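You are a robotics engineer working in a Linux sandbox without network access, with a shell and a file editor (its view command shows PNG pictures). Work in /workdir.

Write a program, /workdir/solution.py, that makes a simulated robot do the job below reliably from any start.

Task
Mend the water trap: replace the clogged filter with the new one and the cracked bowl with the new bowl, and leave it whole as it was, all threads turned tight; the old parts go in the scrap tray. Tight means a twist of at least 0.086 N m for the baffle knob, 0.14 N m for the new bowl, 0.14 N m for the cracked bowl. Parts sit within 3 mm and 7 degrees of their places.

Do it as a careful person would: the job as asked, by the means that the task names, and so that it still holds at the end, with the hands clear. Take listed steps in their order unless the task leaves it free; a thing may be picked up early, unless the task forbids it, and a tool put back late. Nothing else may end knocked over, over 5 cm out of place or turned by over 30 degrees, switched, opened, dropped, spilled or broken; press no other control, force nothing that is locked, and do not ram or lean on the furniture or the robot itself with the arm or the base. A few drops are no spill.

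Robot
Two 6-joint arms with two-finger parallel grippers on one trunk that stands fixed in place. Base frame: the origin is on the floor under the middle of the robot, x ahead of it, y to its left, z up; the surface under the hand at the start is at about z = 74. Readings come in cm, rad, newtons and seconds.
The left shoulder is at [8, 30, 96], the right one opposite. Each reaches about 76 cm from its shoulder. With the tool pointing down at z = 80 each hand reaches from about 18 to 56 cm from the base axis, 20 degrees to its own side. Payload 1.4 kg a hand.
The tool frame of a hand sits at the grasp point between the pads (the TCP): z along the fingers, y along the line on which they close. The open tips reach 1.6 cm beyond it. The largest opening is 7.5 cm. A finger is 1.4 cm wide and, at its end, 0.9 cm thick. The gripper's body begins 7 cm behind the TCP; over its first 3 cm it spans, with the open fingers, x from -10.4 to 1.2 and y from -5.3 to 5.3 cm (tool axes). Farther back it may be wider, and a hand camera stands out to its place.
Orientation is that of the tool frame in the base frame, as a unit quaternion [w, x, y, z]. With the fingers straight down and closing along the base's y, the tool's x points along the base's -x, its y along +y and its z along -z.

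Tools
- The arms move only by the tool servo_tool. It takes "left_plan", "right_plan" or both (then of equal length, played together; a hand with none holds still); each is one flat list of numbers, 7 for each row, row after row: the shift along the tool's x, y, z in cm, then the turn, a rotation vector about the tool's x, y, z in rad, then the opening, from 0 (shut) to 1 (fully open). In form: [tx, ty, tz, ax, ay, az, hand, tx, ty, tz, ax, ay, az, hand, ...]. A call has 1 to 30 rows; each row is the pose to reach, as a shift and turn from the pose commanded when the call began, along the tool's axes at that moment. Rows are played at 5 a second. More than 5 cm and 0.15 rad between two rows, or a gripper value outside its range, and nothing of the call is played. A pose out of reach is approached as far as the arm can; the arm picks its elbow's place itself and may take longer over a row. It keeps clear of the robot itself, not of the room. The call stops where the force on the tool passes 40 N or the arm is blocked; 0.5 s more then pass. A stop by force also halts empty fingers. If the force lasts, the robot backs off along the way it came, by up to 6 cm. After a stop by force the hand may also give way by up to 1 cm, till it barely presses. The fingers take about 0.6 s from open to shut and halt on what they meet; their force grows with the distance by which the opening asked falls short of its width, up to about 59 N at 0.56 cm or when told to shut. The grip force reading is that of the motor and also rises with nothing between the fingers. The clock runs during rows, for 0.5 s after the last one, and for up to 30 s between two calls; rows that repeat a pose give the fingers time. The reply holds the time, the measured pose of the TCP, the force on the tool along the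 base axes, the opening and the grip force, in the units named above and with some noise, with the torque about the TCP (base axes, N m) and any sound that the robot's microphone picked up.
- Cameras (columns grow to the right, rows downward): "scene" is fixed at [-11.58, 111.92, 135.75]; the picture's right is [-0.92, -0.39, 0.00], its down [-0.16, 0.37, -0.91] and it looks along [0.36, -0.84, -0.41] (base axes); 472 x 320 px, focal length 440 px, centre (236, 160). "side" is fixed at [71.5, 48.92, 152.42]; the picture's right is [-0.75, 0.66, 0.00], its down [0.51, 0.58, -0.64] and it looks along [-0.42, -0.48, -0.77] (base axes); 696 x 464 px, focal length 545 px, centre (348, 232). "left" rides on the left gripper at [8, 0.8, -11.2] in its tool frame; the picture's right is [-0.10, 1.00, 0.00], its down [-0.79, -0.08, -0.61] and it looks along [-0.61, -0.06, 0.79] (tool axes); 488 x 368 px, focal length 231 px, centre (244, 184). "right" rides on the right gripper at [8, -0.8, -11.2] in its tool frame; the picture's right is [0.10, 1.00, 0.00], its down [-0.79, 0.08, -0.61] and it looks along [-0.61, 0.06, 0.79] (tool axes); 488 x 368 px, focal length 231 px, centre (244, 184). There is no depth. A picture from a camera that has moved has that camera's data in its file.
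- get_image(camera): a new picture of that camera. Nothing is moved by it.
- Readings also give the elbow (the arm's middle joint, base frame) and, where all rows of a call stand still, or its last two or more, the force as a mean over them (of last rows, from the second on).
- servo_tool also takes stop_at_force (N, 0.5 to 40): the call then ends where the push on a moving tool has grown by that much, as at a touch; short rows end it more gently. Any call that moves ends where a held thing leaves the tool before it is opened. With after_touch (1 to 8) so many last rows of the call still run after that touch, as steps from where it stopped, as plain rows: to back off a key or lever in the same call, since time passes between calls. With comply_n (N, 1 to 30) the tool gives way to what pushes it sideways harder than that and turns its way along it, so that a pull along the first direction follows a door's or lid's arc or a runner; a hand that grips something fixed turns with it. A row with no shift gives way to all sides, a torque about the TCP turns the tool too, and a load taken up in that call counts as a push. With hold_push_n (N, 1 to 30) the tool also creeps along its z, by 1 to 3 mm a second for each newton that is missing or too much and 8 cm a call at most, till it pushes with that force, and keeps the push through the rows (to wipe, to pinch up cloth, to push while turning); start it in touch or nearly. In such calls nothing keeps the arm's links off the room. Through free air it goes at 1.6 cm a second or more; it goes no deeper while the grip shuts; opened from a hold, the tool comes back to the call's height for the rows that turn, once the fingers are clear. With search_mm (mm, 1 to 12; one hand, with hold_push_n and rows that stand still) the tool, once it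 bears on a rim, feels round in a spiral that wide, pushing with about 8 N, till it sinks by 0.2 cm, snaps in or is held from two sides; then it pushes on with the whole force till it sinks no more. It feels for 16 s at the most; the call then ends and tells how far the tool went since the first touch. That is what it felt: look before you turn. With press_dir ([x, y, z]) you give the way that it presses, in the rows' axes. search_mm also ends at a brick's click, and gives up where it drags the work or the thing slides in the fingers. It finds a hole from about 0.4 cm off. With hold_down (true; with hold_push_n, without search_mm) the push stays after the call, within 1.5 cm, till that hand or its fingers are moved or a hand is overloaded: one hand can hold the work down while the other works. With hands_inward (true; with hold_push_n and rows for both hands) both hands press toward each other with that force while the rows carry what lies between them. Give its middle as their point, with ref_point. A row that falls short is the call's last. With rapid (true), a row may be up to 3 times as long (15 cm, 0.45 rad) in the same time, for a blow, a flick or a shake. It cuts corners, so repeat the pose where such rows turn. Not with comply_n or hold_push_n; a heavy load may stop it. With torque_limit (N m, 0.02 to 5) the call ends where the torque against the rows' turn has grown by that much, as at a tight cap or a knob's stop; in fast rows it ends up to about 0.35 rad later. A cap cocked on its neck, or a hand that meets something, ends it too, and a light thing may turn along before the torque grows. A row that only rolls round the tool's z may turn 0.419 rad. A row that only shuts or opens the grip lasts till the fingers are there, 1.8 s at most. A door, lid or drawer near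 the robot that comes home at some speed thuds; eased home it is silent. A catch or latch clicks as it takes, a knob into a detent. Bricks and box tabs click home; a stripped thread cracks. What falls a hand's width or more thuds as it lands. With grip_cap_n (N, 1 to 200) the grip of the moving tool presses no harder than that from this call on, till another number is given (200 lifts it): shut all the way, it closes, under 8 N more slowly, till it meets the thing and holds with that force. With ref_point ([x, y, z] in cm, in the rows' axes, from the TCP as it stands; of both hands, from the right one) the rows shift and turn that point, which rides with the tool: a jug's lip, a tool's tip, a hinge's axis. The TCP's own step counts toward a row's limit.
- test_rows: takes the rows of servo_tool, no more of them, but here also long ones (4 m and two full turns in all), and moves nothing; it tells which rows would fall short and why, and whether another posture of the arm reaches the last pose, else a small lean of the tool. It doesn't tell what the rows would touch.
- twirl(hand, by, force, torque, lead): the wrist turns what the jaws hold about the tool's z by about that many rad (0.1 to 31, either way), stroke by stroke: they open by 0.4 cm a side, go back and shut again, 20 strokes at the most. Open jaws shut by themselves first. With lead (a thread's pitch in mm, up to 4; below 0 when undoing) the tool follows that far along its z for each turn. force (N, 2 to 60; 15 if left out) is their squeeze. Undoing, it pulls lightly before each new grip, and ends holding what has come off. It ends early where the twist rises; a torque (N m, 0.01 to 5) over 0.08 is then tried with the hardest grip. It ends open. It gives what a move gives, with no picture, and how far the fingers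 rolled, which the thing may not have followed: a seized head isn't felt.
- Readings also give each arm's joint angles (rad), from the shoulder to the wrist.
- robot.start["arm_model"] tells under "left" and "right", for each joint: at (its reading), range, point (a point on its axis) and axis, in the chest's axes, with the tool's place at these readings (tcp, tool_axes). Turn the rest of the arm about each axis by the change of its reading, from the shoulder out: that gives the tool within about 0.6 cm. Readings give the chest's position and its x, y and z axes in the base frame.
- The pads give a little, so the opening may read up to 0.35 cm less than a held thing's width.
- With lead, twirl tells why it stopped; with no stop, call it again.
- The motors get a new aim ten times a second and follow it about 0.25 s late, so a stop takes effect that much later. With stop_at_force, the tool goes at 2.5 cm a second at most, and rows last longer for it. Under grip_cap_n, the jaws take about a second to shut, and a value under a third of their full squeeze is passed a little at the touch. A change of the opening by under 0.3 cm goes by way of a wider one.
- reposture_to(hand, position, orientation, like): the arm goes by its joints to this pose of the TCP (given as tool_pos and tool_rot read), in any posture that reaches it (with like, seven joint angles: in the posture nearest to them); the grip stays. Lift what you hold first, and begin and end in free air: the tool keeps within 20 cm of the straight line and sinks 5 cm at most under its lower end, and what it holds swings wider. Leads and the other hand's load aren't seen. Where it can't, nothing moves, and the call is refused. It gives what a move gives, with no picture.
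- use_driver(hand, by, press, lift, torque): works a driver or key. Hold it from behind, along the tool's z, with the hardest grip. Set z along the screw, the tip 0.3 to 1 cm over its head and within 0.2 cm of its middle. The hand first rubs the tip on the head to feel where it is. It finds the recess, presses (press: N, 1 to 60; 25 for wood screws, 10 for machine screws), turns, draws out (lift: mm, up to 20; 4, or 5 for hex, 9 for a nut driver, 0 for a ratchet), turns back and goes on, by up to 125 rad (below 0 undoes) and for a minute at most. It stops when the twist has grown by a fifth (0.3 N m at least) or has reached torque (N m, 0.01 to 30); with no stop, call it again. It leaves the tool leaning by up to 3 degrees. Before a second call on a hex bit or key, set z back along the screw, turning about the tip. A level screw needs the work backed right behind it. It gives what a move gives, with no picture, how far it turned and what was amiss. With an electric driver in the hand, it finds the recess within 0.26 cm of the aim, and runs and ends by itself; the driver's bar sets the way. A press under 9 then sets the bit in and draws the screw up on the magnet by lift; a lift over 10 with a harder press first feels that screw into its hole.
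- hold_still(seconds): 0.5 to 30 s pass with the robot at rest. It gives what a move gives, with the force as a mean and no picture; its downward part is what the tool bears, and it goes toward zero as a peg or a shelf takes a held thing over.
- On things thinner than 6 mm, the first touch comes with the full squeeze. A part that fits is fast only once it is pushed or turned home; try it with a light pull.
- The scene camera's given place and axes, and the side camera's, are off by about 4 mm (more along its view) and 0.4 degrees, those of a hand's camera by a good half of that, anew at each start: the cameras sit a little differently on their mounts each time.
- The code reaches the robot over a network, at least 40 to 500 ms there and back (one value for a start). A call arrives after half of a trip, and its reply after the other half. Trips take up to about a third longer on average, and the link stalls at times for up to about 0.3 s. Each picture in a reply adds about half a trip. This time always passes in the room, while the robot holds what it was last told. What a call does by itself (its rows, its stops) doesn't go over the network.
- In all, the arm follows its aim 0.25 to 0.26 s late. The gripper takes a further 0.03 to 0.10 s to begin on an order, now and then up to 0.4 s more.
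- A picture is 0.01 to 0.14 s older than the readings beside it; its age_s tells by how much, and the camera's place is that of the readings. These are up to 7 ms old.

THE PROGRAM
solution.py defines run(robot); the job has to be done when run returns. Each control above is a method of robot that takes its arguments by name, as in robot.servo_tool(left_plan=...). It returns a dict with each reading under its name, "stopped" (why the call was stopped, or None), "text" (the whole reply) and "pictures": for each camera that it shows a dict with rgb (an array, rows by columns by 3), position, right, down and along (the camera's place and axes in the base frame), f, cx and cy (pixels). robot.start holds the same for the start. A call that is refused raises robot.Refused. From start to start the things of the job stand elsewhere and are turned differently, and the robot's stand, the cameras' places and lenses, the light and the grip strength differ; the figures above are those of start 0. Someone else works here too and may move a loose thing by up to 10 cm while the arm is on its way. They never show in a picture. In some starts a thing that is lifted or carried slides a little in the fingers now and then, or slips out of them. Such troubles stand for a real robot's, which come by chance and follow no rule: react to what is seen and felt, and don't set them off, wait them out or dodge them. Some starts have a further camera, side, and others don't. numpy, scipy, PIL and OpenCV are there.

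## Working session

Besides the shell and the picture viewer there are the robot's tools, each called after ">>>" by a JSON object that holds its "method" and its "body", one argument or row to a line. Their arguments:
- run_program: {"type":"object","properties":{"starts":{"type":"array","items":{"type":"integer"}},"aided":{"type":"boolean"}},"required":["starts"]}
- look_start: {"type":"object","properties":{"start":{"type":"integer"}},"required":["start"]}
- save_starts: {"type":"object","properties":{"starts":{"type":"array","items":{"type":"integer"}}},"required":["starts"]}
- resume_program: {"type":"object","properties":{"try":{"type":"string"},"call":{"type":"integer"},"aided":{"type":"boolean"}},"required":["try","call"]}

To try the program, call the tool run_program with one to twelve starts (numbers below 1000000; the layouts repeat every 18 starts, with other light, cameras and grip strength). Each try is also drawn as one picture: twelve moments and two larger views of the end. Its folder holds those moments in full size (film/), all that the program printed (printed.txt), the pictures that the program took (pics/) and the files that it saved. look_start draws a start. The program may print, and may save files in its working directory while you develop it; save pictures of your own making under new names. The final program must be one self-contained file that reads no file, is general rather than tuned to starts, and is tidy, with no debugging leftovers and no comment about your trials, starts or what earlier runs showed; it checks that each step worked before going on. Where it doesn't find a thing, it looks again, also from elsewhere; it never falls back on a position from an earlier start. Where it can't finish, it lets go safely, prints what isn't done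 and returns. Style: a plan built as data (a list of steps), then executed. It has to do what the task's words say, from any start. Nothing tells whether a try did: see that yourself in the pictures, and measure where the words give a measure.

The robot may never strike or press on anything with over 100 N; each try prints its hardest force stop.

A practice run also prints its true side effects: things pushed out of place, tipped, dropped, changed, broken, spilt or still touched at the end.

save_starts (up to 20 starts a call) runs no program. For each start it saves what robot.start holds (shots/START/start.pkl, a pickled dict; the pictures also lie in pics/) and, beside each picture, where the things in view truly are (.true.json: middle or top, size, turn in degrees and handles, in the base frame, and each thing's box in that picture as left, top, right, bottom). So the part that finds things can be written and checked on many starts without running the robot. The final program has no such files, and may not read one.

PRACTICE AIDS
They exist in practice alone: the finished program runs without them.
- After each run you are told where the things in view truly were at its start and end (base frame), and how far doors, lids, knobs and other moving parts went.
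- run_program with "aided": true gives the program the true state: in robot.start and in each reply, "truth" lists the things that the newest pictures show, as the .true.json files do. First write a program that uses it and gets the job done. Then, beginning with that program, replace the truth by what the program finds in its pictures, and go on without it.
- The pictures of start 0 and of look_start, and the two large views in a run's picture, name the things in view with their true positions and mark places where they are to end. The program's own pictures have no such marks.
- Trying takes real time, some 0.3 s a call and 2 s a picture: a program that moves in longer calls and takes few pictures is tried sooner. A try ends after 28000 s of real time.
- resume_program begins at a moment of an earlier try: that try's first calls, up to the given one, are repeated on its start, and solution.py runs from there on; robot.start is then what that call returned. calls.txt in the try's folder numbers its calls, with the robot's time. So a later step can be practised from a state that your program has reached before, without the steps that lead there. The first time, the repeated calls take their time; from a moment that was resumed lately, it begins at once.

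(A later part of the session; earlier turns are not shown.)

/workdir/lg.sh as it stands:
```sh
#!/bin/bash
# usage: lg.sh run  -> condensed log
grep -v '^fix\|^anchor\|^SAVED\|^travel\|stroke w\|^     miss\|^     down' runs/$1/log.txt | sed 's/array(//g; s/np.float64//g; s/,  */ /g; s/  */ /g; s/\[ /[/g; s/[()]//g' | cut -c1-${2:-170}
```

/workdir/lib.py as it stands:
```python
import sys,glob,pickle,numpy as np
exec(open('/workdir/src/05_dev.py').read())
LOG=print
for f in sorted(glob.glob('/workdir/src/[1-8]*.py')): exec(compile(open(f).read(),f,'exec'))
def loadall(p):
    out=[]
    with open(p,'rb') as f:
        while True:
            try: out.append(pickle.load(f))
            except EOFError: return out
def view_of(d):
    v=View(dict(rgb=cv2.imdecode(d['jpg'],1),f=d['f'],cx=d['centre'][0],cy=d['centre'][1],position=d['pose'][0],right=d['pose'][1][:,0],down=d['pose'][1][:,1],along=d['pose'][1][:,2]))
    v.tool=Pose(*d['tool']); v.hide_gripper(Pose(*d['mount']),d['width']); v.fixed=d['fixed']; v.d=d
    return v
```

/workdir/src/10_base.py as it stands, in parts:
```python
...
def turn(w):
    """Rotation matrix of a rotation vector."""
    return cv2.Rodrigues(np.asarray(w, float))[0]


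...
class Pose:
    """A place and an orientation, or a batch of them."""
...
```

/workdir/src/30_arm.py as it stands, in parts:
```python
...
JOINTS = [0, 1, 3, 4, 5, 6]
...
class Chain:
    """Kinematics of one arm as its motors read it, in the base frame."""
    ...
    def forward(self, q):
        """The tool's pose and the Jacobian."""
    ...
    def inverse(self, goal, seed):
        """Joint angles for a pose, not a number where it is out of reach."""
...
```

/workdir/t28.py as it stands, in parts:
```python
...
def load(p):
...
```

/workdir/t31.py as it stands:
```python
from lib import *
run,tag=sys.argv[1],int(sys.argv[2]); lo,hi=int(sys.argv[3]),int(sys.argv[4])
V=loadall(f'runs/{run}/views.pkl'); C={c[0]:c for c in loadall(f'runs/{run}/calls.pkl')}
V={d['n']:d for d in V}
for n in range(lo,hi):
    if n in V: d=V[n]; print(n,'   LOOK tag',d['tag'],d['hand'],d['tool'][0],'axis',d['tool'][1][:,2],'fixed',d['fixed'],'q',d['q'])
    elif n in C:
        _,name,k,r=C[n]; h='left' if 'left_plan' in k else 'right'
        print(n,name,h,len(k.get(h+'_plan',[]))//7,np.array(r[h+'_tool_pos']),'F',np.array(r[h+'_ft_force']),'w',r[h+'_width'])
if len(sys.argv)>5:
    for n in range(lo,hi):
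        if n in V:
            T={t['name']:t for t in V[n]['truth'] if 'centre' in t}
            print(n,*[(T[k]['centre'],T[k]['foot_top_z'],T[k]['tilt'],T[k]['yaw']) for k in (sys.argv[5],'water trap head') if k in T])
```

```bash
cd /workdir; for r in 035_start17 035_start14; do ./lg.sh $r 150 | grep -v 'spot .* None None' | awk '/===== move/{p=1} p' | grep -v 'in hand\|no fix' | awk '/clogged/{next} {print}' | uniq -c | cut -c6- | head -100; echo; done
```

```text
 1 ===== move []
 1 choose baffle knob 1.77 'right' [-9.93 10.21 1.77] [0.34 0.59 -0.73] 2.2
 1  confirm baffle knob q 0.78 shown 1.00 [-0.04 -0.03 0.03] 'E[-0.03 -0.03 0.03] t0'
 1  confirm baffle knob q 0.75 shown 1.00 [0.05 0.06 -0. ] 'E[0.01 0.04 -0.01] t0'
 1  confirm baffle knob q 0.78 shown 1.00 [0.05 0.16 0.06] 'E[0.06 0.19 0.06] t0'
 1  at the part miss [-0.06 0.03 -0.1 ]
 1  gripped baffle knob 2.45
 1  confirm baffle knob q 0.81 shown 1.00 [0.12 0.3 0.06] 'E[0.29 0.27 0.05] t0'
 1  confirm baffle knob q 0.71 shown 1.00 [-0.39 -0.46 0.04] 'E[0.01 0.05 0.01] t90'
 1 head grips 1
 1  confirm baffle knob q 0.71 shown 1.00 [-0.01 0.01 0.02] 'E[-0. 0.06 0.01] t90'
 1  confirm baffle knob q 0.79 shown 1.00 [0.05 -0.04 0.05] 'E[0.05 0.03 0.02] t90'
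 1  confirm baffle knob q 0.70 shown 1.00 [0.08 0.01 0.07] 'E[0.11 -0.01 0.05] t90'
 1  at the part miss [-0.07 -0.23 -0.25]
 1  gripped baffle knob 2.46
 1  confirm baffle knob q 0.69 shown 1.00 [-0.05 -0.05 0.03] 'E[0. 0.02 0.01] t90'
 1 ===== set_down []
 1 SLID? baffle knob sunk 0.69 tipped 0.77 [0.11 -0.04 -0.26 -0. -0. 0. ] 'E[0.01 0.03 -0. ] t164'
 1  confirm baffle knob q 0.90 shown 1.00 [-0.1 -0.1 -0.06] 'E[-0. -0. -0.03] t180'
 1 ===== search []
 1 search baffle knob [-10.1 10.9 0.69]
 1 spot baffle knob 0.52 [-10.06 10.84 -0. ] [0. -0. 1.] E[0.04 -0.06 -0.01] t180
 1 spot new filter 0.01 [5.92 20.61 0. ] [0. -0. 1.] E[-1.78 14.41 0. ] t0
 1  at the part miss [-0.07 -0.28 -0.26]
 1  confirm scrap tray q 0.66 shown 0.77 [-0.1 0.01 -0.26] 'E[-0.06 -0.11 -0.26] t0'
 1 spot new bowl 0.04 [-4.94 -0.38 -0.03] [0. 0. 1.] E[1.37 -19.58 -0.05] t0
 1 ===== measure_stud []
 1  gauge trap head q 0.63 shown 2.00 [-0.04 0.06 -0.02] [-0. -0.] 'E[0.48 0.05 0.03] t0'
 1 ===== mount ['new filter']
 1 choose new filter 5.25 'right' [7.68 6.27 2.26] [0.26 -0.15 -0.96] 2.2
 1  confirm new filter q 0.94 shown 1.00 [-0.06 0.02 0.06] 'E[0.02 0.02 0.06] t0'
 1  confirm new filter q 0.31 shown 1.00 [0.03 0.25 0.04] 'E[-0.45 -0.41 -0.27] t34'
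 1 spot new filter 0.16 [16.41 -3.42 0.06] [-1. 0. -0.1] E[7.02 -10.32 -1.55] t34
 6 choose new filter -inf None
 1 draw out new filter -inf 0.0 [3.5 0. 0. ]
 1 TROUBLE neither hand can take the new filter where it is
 1 ===== mount ['new filter']
 1 search new filter [15.22 -3.42 -0.05]
 1 spot new filter 0.10 [7.59 6.13 -0.01] [0.01 -0. 1. ] E[-0. 0.02 -0.01] t0
 1 spot new filter 1.00 [7.72 6.09 -0.06] [-0.01 -0. 1. ] E[0.11 -0.02 -0.06] t0
 1 choose new filter 4.64 'left' [7.71 6.19 2.26] [-0. -0.3 -0.96] 2.2
 1  confirm new filter q 0.86 shown 1.00 [-0.05 -0. 0.03] 'E[0.06 -0.03 0.03] t0'
 1  confirm new filter q 0.83 shown 1.00 [0. 0.01 -0. ] 'E[0.06 -0.02 -0. ] t0'
 1  confirm new filter q 0.73 shown 1.00 [-0. 0. 0.] 'E[0.06 -0.03 0. ] t0'
 1  at the part miss [-0.11 -0.03 -0.11]
 1  gripped new filter 1.78
 1  confirm new filter q 0.71 shown 1.00 [0.04 -0. -0.01] 'E[0. -0.04 -0.01] t0'
 1 spot new bowl 0.04 [-6.65 7.28 -0.03] [-0.02 0. 1. ] E[-0.4 -11.91 -0.05] t0
 1  dipped [-0.04 0.06 -0.08]
 1  dipped [-0.09 0.11 -0.79]
 1  gauge new filter q 0.81 shown 1.90 [0.03 -0.04 4.17] [-0. 0.] 'E[0.01 0.01 -0.03] t0'
 1 ===== mount ['baffle knob']
 1 choose baffle knob 5.82 'left' [-10.14 10.76 1.96] [0.21 0.21 -0.96] 2.2
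 1  confirm baffle knob q 0.94 shown 1.00 [-0.02 0.09 -0.02] 'E[0.02 0.03 -0.03] t180'
 1  boss 0.096 averted
 2 choose baffle knob -inf None
 1 choose baffle knob 1.92 'left' [-10.61 10.4 1.67] [0.54 0.54 -0.64] 2.2
 1  confirm baffle knob q 0.80 shown 0.93 [-0.06 -0.03 0.01] 'E[-0.04 -0. 0.01] t180'
 1  confirm baffle knob q 0.74 shown 1.00 [0.12 0.01 -0. ] 'E[0.08 0.01 -0.01] t180'
 1  confirm baffle knob q 0.50 shown 1.00 [0.57 0.41 -0.05] 'E[0.59 0.36 -0.06] t180'
 1  at the part miss [0.22 -0.24 0.04]
 1  gripped baffle knob 2.47
 1  confirm baffle knob q 0.56 shown 1.00 [0.6 0.45 -0. ] 'E[0.64 0.37 -0.01] t180'
 1  confirm baffle knob q 0.60 shown 1.00 [0.72 0.22 -0.02] 'E[0.11 0.03 -0.06] t90'
 1 choose baffle knob -inf None
 1 choose baffle knob 0.98 'left' [-2.05 10.5 1.81] [0.55 0.53 -0.64] 2.2
 1  confirm baffle knob q 0.83 shown 1.00 [-0.02 0.09 -0.01] 'E[0.1 0.11 -0.04] t90'
 1  confirm baffle knob q 0.71 shown 1.00 [0.11 0.05 -0.04] 'E[0.2 0.16 -0.04] t90'
 1  confirm baffle knob q 0.90 shown 1.00 [-0.06 -0.07 0.1 ] 'E[0.07 0. 0.08] t90'
 1  at the part miss [-0.05 -0.02 -0.06]
 1  gripped baffle knob 2.46
 1  confirm baffle knob q 0.78 shown 1.00 [0.07 -0.01 0.01] 'E[0.2 0.09 -0.01] t90'
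 1  confirm baffle knob q 0.90 shown 1.00 [-0.15 0.02 0.03] 'E[-0.05 0.02 0.03] t0'
 1 choose baffle knob 5.49 'left' [-10.08 11.15 1.85] [0. 0. -1.] 2.2
 1  confirm baffle knob q 0.87 shown 1.00 [0.02 -0.01 0.02] 'E[-0.03 0.01 0.01] t0'
 1  confirm baffle knob q 0.90 shown 1.00 [0.01 0.01 0.03] 'E[-0.02 0.02 0.03] t0'
 1  confirm baffle knob q 0.86 shown 1.00 [0.01 0.02 0.07] 'E[-0.02 0.05 0.06] t0'
 1  at the part miss [0.14 -0.11 0.06]
 1  gripped baffle knob 2.47
 1  confirm baffle knob q 0.82 shown 1.00 [-0.06 -0.01 0.01] 'E[-0.01 0.01 0.01] t0'
 1  dipped [-0. 0.05 -0.28]
 1  gauge baffle knob q 0.83 shown 2.00 [-0.03 0.01 7.17] [0.01 0. ] 'E[-0.02 0.01 -0.04] t0'
 1 ===== screw_on ['baffle knob']
 1 strokes right 0.0 -1.3876749220142561 2.7123250779857293
 1  [451 servo_tool t=1260] stopped in row 11 right hand: the torque grew by the amount asked; the commanded pose is now the measured one []
 1  [458 servo_tool t=1279] stopped in row 27 right hand: the torque grew by the amount asked; the commanded pose is now the measured one []
 1 spot scrap tray 0.07 [-4.37 -12.98 -0. ] [0. -0. 1.] E[0.13 0.01 -0. ] t0
 1  gauge baffle knob q 0.81 shown 2.00 [0.05 -0.01 6.58] [-0.01 0. ] 'E[0.02 0. -0.02] t0'

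 1 ===== move []
 1 choose baffle knob 2.82 'left' [-0.46 11.53 1.77] [0.34 -0.59 -0.73] 2.2
 1  confirm baffle knob q 0.77 shown 1.00 [-0.01 0.05 0.03] 'E[-0.02 0.09 0.03] t0'
 1  confirm baffle knob q 0.66 shown 1.00 [0.04 -0.02 0.03] 'E[0.02 0.06 0.02] t0'
 1  confirm baffle knob q 0.73 shown 1.00 [0.12 -0.2 -0.01] 'E[0.13 -0.13 -0.02] t0'
 1  at the part miss [0.18 -0.05 0.03]
 1  gripped baffle knob 2.49
 1  confirm baffle knob q 0.71 shown 1.00 [-0.15 0.17 0.08] 'E[-0.12 0.11 0.08] t0'
 1  confirm baffle knob q 0.77 shown 1.00 [-0.23 0.45 0.06] 'E[0.07 0.05 0.04] t90'
 1 head grips 2
 1  confirm baffle knob q 0.86 shown 1.00 [0.04 0.02 -0. ] 'E[0.1 0.09 -0.03] t90'
 1  confirm baffle knob q 0.64 shown 1.00 [-0.01 -0.02 0.03] 'E[0.08 0.07 -0.01] t90'
 1  confirm baffle knob q 0.57 shown 1.00 [0.1 0.07 -0. ] 'E[0.18 0.13 -0.02] t90'
 1  at the part miss [-0.01 0.16 -0.05]
 1  gripped baffle knob 2.53
 1  confirm baffle knob q 0.47 shown 1.00 [-0. 0.03 0.05] 'E[0.06 0.09 -0. ] t89'
 1 ===== set_down []
 1  confirm baffle knob q 0.87 shown 1.00 [0.16 -0.7 -0.04] 'E[0.06 -0. -0.02] t180'
 1 ===== search []
 1 search baffle knob [0.16 10.3 0.69]
 1 spot baffle knob 0.61 [0.25 10.37 -0.01] [0. -0. 1.] E[0.16 0.07 -0.01] t180
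 1  at the part miss [0.02 -0.06 0.06]
 1  confirm scrap tray q 0.75 shown 0.78 [0.13 0.01 0. ] 'E[0.18 0.02 0. ] t0'
 1 ===== measure_stud []
 1  gauge trap head q 0.67 shown 2.00 [0.02 0.02 -0.01] [0.01 -0.01] 'E[0.45 0.01 0.04] t0'
 1 ===== mount ['new filter']
 1 choose new filter 4.37 'left' [-13.78 22.95 1.3 ] [-0.26 -0.45 -0.85] 2.2
 1  [244 servo_tool t=652] None ["left hand out of reach approached as far as the arm can: row 22 row 22: the arm would meet the robot's body; short by 0
 1  confirm new filter q 0.99 shown 1.00 [-0.01 -0.01 -0.04] 'E[-0.05 0.06 -0.04] t0'
 1  confirm new filter q 0.96 shown 1.00 [0.02 -0.01 -0.09] 'E[-0.02 0.05 -0.09] t0'
 1  confirm new filter q 0.96 shown 1.00 [-0.02 0.01 -0.11] 'E[-0.04 0.06 -0.11] t0'
 1  at the part miss [-0.43 -0.15 0.05]
 1  at the part miss [-0.34 -0.11 -0.06]
 1  at the part miss [-0.07 -0.02 -0.28]
 1  gripped new filter 1.8
 1  confirm new filter q 0.93 shown 1.00 [0.05 -0.02 -0.11] 'E[0.03 0.03 -0.11] t0'
 1  dipped [-0.28 0.1 -0.5 ]
 1  gauge new filter q 0.85 shown 1.87 [-0.13 -0.01 4.17] [-0. -0.] 'E[0.04 -0.01 -0.03] t0'
 1 ===== mount ['baffle knob']
 1 choose baffle knob 5.98 'left' [0.35 10.31 1.96] [-0.26 0.15 -0.96] 2.2
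 1  confirm baffle knob q 0.94 shown 1.00 [-0.12 -0.06 -0.03] 'E[0.03 0.01 -0.03] t180'
 1  boss 0.143 averted
 2 choose baffle knob -inf None
 1 choose baffle knob 4.68 'left' [-0.52 10.69 1.72] [0.66 -0.38 -0.64] 2.2
 1  confirm baffle knob q 0.84 shown 0.95 [0.03 -0.01 -0. ] 'E[0.06 0.01 -0.01] t180'
 1  confirm baffle knob q 0.78 shown 1.00 [0.11 -0.1 0.01] 'E[0.16 -0.09 0.01] t180'
 1  confirm baffle knob q 0.45 shown 1.00 [0.91 -0.46 -0.15] 'E[0.87 -0.48 -0.16] t180'
 1  at the part miss [0.34 -0.01 0.15]
 1  gripped baffle knob 2.51
 1  confirm baffle knob q 0.44 shown 1.00 [0.86 -0.59 -0.2 ] 'E[0.87 -0.6 -0.21] t180'
 1  confirm baffle knob q 0.84 shown 1.00 [0.64 -0.35 0.07] 'E[0.05 -0.05 -0. ] t90'
 1 choose baffle knob -inf None
 1 choose baffle knob 2.21 'left' [5.67 8.7 1.71] [-0.01 -0.76 -0.64] 2.2
 1  confirm baffle knob q 0.88 shown 1.00 [0.02 -0.01 0.02] 'E[0.05 -0.06 -0.01] t90'
 1  confirm baffle knob q 0.73 shown 1.00 [-0.07 -0.15 -0. ] 'E[0. -0.2 -0.01] t90'
 1  confirm baffle knob q 0.89 shown 1.00 [-0.18 -0.08 0.03] 'E[-0.08 -0.16 0.02] t90'
 1  at the part miss [-0.07 0.03 -0.06]
 1  gripped baffle knob 2.5
 1  confirm baffle knob q 0.92 shown 1.00 [-0.14 -0.16 0.11] 'E[-0.12 -0.23 0. ] t90'
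 1  confirm baffle knob q 0.99 shown 1.00 [0.14 -0.11 0.01] 'E[0.05 -0. 0. ] t0'
 1 choose baffle knob 5.95 'left' [5.25 7.9 1.96] [-0.3 0. -0.96] 2.2
 1  confirm baffle knob q 0.93 shown 1.00 [0.03 -0.01 -0. ] 'E[0.07 -0.01 -0.01] t0'
 1  confirm baffle knob q 0.76 shown 1.00 [-0.03 0.01 0.05] 'E[0.04 0. 0.04] t0'
 1  confirm baffle knob q 0.80 shown 1.00 [0.01 0.01 0.05] 'E[0.05 0.01 0.04] t0'
 1  at the part miss [0.16 0.19 -0.1 ]
 1  gripped baffle knob 2.48
 1  confirm baffle knob q 0.70 shown 1.00 [0.01 -0.07 0.02] 'E[-0.04 -0.05 0.02] t1'
 1  dipped [-0.06 0.01 -0.08]
 1  dipped [-0.04 -0.03 -0.15]
 1  head 278 [0. 0.05 0.85] risen 0.090 still 0.152 rise [0.09 -0. 0.38] E[0.34 -0.01 -0.35] t1
 1  gauge baffle knob q 0.80 shown 2.00 [0.08 0.01 7.15] [0.01 0.01] 'E[0.02 0. -0.05] t0'
 1 ===== screw_on ['baffle knob']
 1 strokes left 0.0 -2.876172412695254 1.2738275873047313
 1  [426 servo_tool t=1120] stopped in row 9 left hand: the torque grew by the amount asked; the commanded pose is now the measured one []
 1  [433 servo_tool t=1138] stopped in row 23 left hand: the torque grew by the amount asked; the commanded pose is now the measured one []
 1  gauge baffle knob q 0.86 shown 2.00 [0.01 -0.02 6.57] [-0.01 0.01] 'E[0.03 -0.02 -0.03] t0'
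```

```bash
cd /workdir && grep -n "t34" -B6 runs/035_start17/log.txt | cut -c1-150 | head -12; python3 - <<'EOF'
from lib import *
V=loadall('runs/035_start17/views.pkl')
for d in V:
    T={t['name']:t for t in d['truth'] if 'centre' in t}
    if 'new filter' in T and T['new filter']['tilt']>5: print(d['n'],T['new filter'])
EOF
```

```text
209-travel right [ 7.68  6.27 10.5 ] yaw 2.6 lift 2 short 0.00
210-fix right pw 0.73 n 1375 surprise 5 [-0.15 -0.1  -0.12] [0.12 0.08 0.01]
211-   confirm new filter q 0.94 shown 1.00 (array([-0.06,  0.02,  0.06]), 'E[0.02 0.02 0.06] t0')
212-spot baffle knob 0.00 None None
213-spot new bowl 0.00 None None
214-fix right pw 0.72 n 1480 surprise 4 [-0.01  0.06 -0.09] [-0.08  0.14  0.05]
215:   confirm new filter q 0.31 shown 1.00 (array([0.03, 0.25, 0.04]), 'E[-0.45 -0.41 -0.27] t34')
216:spot new filter 0.16 (array([16.41, -3.42,  0.06]), array([-1. ,  0. , -0.1])) E[  7.02 -10.32  -1.55] t34
238 {'name': 'new filter', 'centre': [53.7, 1.9, 76.5], 'size': [1.9, 1.9, 2.4], 'yaw': 135.0, 'tilt': 34, 'foot_top_z': [74.9, 78.1]}
```

```bash
cd /workdir && python3 t31.py 035_start17 7 234 246 | cut -c1-150; python3 - <<'EOF'
from lib import *
V=[d for d in loadall('runs/035_start17/views.pkl') if 236<=d['n']<=243]
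ims=[cv2.imdecode(d['jpg'],1)[...,::-1] for d in V]
print([d['n'] for d in V])
cv2.imwrite('view/crops.png',np.hstack(ims[:3]))
C={c[0]:c for c in loadall('runs/035_start17/calls.pkl')}
print(np.array(C[237][2]['right_plan']).reshape(-1,7))
EOF
```

```text
234 servo_tool right 30 [48.07 -3.33 89.03] F [-5.8 -5.8 -3.2] w 4.04
235 servo_tool right 17 [53.02  1.58 86.03] F [-4.8 -5.2 -0.6] w 4.04
236    LOOK tag mount right [ 7.86  5.67 10.54] axis [ 0.25 -0.15 -0.96] fixed True q [ 0.74  1.23  0.45  1.34  1.85 -1.87]
237 servo_tool right 9 [52.95  2.22 79.33] F [5.8 6.7 0.9] w 4.04
238    LOOK tag mount right [7.94 6.37 3.77] axis [ 0.25 -0.16 -0.95] fixed True q [ 0.75  1.27  0.65  1.1   1.86 -1.87]
239 servo_tool right 8 [53.07  1.83 84.6 ] F [-3.4 -4.4  0.6] w 4.05
240 servo_tool right 3 [53.04  1.83 84.54] F [ 1.1  0.8 -0.3] w 5.64
241 servo_tool right 3 [53.31  1.98 85.78] F [-4.5 -2.4  0.7] w 5.64
242 servo_tool right 15 [ 52.58 -10.95  89.64] F [4.6 2.3 0.1] w 7.5
243    LOOK tag mount right [ 7.16 -6.19 14.28] axis [-0.03 -0.01 -1.  ] fixed True q [ 0.47  0.95  0.78  1.41  1.57 -1.9 ]
244 servo_tool right 30 [ 47.26 -12.02  89.83] F [-1.4  0.5 -1.6] w 7.5
245 servo_tool right 22 [ 53.41 -10.81  90.28] F [ 2.2  1.1 -0.8] w 7.5
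[236, 238, 243]
[[ 1.22 -0.45 -2.25  0.05  0.01  0.02  0.54]
 [ 0.88 -0.52 -1.48  0.05  0.01  0.03  0.54]
 [ 0.41 -0.61 -0.43  0.05  0.02  0.03  0.54]
 [-0.46 -0.29  1.7   0.02  0.01  0.02  0.54]
 [-1.35  0.14  3.81 -0.01 -0.    0.02  0.54]
 [-1.8   0.17  4.79 -0.01 -0.    0.02  0.54]
 [-2.02  0.16  5.27 -0.01  0.    0.02  0.54]
 [-2.09  0.16  5.4  -0.01  0.    0.02  0.54]
 [-2.09  0.16  5.4  -0.01  0.    0.02  0.54]]
```

View /workdir/view/crops.png

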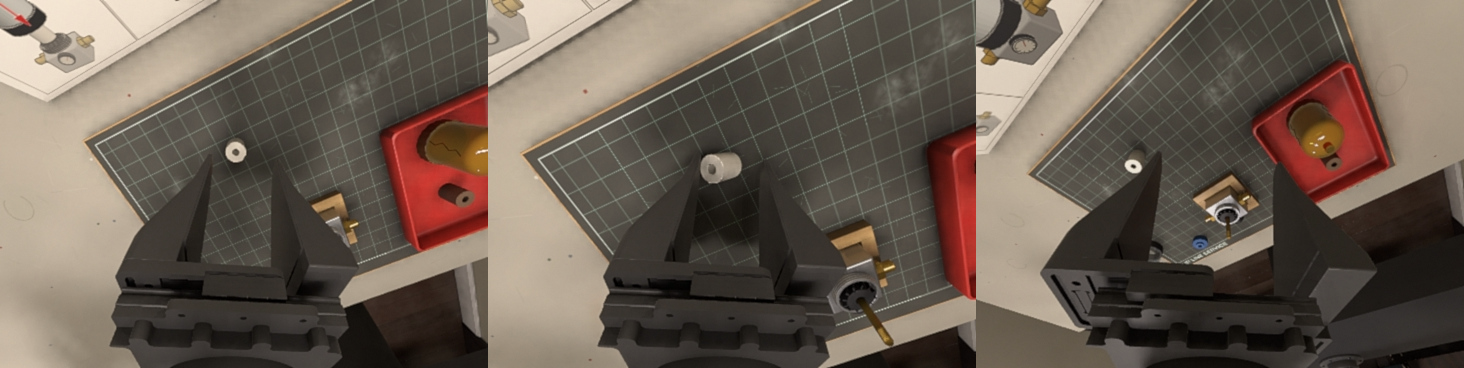

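```bash
cd /workdir && cat > t39.py <<'EOF'
from lib import *
start=pickle.load(open(sorted(glob.glob('shots/*/start.pkl'))[0],'rb'))
def aims(run,hand):
    """per servo call: q before, aims per row, q after"""
    ch=Chain(start,hand); C=loadall(f'runs/{run}/calls.pkl'); cmd=None; q=None
    for n,name,k,r in C:
        qa=np.array(r[hand+'_joint angles'])[JOINTS]
        if cmd is None and name=='servo_tool' and hand+'_plan' in k:
            cmd=ch.forward(Q0[hand])[0]; aim=Q0[hand].copy(); q=aim.copy()
        if name=='servo_tool' and hand+'_plan' in k:
            rows=np.array(k[hand+'_plan']).reshape(-1,7); A=[]; a=aim
            for row in rows:
                a=ch.inverse(cmd@Pose(row[:3],turn(row[3:6])),a); A.append(a)
            yield n,q,aim,np.array(A),qa,r
            aim=A[-1]; cmd=cmd@Pose(rows[-1,:3],turn(rows[-1,3:6]))
            if r['stopped'] or not np.isfinite(aim).all(): return
        if cmd is not None: q=qa
if __name__=='__main__':
    run='035_start17'
    C=loadall(f'runs/{run}/calls.pkl')
    s17=pickle.load(open('shots/17/start.pkl','rb')); start=s17
    Q0={h:np.array(start[h+'_joint angles'])[JOINTS] for h in ('left','right')}
    np.set_printoptions(precision=3)
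    for n,q,aim,A,qa,r in aims(run,'right'):
        if 235<=n<=241:
            print(n,'q',q,'aim',aim); print(A[-9:]); print('   after',qa,'aim-q',1000*(A[-1]-qa))
EOF
python3 t39.py
```

```text
235 q [ 0.688  0.962  0.798  1.216  1.763 -0.738] aim [ 0.696  0.988  0.78   1.228  1.778 -0.762]
[[ 0.74   1.148  0.56   1.292  1.844 -1.607]
 [ 0.744  1.171  0.54   1.298  1.851 -1.688]
 [ 0.748  1.19   0.523  1.303  1.856 -1.751]
 [ 0.75   1.206  0.51   1.307  1.86  -1.801]
 [ 0.752  1.218  0.501  1.31   1.862 -1.838]
 [ 0.753  1.227  0.494  1.312  1.865 -1.864]
 [ 0.754  1.232  0.49   1.313  1.866 -1.879]
 [ 0.754  1.233  0.489  1.313  1.866 -1.884]
 [ 0.754  1.233  0.489  1.313  1.866 -1.884]]
   after [ 0.744  1.239  0.44   1.339  1.848 -1.869] aim-q [ 10.498  -5.799  49.025 -25.788  18.049 -14.777]
237 q [ 0.744  1.239  0.44   1.339  1.848 -1.869] aim [ 0.754  1.233  0.489  1.313  1.866 -1.884]
[[ 0.748  1.187  0.488  1.307  1.864 -1.882]
 [ 0.75   1.178  0.54   1.264  1.865 -1.877]
 [ 0.754  1.174  0.594  1.212  1.866 -1.87 ]
 [ 0.755  1.207  0.615  1.189  1.867 -1.866]
 [ 0.757  1.24   0.636  1.167  1.868 -1.863]
 [ 0.759  1.248  0.662  1.135  1.869 -1.857]
 [ 0.761  1.252  0.675  1.117  1.869 -1.855]
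 [ 0.761  1.253  0.679  1.113  1.87  -1.854]
 [ 0.761  1.253  0.679  1.113  1.87  -1.854]]
   after [ 0.756  1.269  0.651  1.101  1.859 -1.866] aim-q [  5.187 -15.657  27.623  11.545  10.62   12.227]
239 q [ 0.756  1.269  0.651  1.101  1.859 -1.866] aim [ 0.761  1.253  0.679  1.113  1.87  -1.854]
[[ 0.759  1.224  0.622  1.129  1.869 -1.855]
 [ 0.757  1.217  0.6    1.158  1.869 -1.858]
 [ 0.754  1.21   0.563  1.202  1.869 -1.863]
 [ 0.752  1.209  0.514  1.252  1.869 -1.867]
 [ 0.75   1.282  0.463  1.297  1.868 -1.871]
 [ 0.748  1.29   0.424  1.328  1.868 -1.873]
 [ 0.748  1.293  0.411  1.338  1.868 -1.873]
 [ 0.748  1.293  0.411  1.338  1.868 -1.873]]
   after [ 0.749  1.283  0.41   1.335  1.859 -1.869] aim-q [-0.944 10.481  1.117  2.672  9.042 -4.144]
240 q [ 0.749  1.283  0.41   1.335  1.859 -1.869] aim [ 0.748  1.293  0.411  1.338  1.868 -1.873]
[[ 0.748  1.293  0.411  1.338  1.868 -1.873]
 [ 0.748  1.293  0.411  1.338  1.868 -1.873]
 [ 0.748  1.293  0.411  1.338  1.868 -1.873]]
   after [ 0.749  1.288  0.401  1.342  1.859 -1.869] aim-q [-0.944  5.481 10.117 -4.328  9.042 -4.144]
241 q [ 0.749  1.288  0.401  1.342  1.859 -1.869] aim [ 0.748  1.293  0.411  1.338  1.868 -1.873]
[[ 0.748  1.281  0.415  1.335  1.868 -1.873]
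 [ 0.748  1.281  0.415  1.335  1.868 -1.873]
 [ 0.748  1.281  0.415  1.335  1.868 -1.873]]
   after [ 0.749  1.285  0.361  1.361  1.859 -1.869] aim-q [ -0.977  -4.461  54.493 -26.191   9.281  -4.116]
```

```bash
cd /workdir && ls && wc -l src/*.py && cat build.py
```

```text
A.pkl
build.py
cal1.py
cal2.py
cal3.py
cal4.py
data.py
dev.py
exp
fing.py
fing2.py
fr.pkl
fr1.py
fr2.py
fr3.py
lg.sh
lib.py
mont.py
old
pics
runs
shots
solution.py
src
start0
sub.py
t1.py
t10.py
t11.py
t12.py
t13.py
t2.py
t20.py
t21.py
t22.py
t23.py
t24.py
t25.py
t26.py
t27.py
t28.py
t29.py
t3.py
t30.py
t31.py
t32.py
t33.py
t34.py
t35.py
t36.py
t37.py
t38.py
t39.py
t4.py
t5.py
t6.py
t7.py
t8.py
t9.py
t_anchor.py
tr.py
view
    56 src/05_dev.py
   141 src/10_base.py
   250 src/20_view.py
   393 src/30_arm.py
   136 src/35_shapes.py
   248 src/40_things.py
   245 src/50_sight.py
   279 src/55_watch.py
   272 src/60_job.py
   274 src/70_trap.py
    63 src/90_run.py
  2357 total
import sys,glob,re
final='final' in sys.argv
extra=[a for a in sys.argv[1:] if a.endswith('.py')]
files=sorted(glob.glob('/workdir/src/[1-8]*.py'))+(extra or ['/workdir/src/90_run.py'])
text=''.join(open(f).read() for f in files)
if final:
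    text='\n'.join(l for l in text.split('\n') if not l.endswith('# DEV'))
    text=re.sub(r'\n{4,}','\n\n\n',text).rstrip()+'\n'
else:
    text=open('/workdir/src/05_dev.py').read()+text
    for a in sys.argv[1:]:
        if a.endswith('.pkl'): text=text.replace('RESUME = None','RESUME = %r'%('/workdir/'+a))
for a in sys.argv[1:]:
    if a.startswith('drops='): text=text.replace('DROPS = 0.0','DROPS = '+a[6:])
compile(text,'solution.py','exec')
open('/workdir/solution.py','w').write(text)
```

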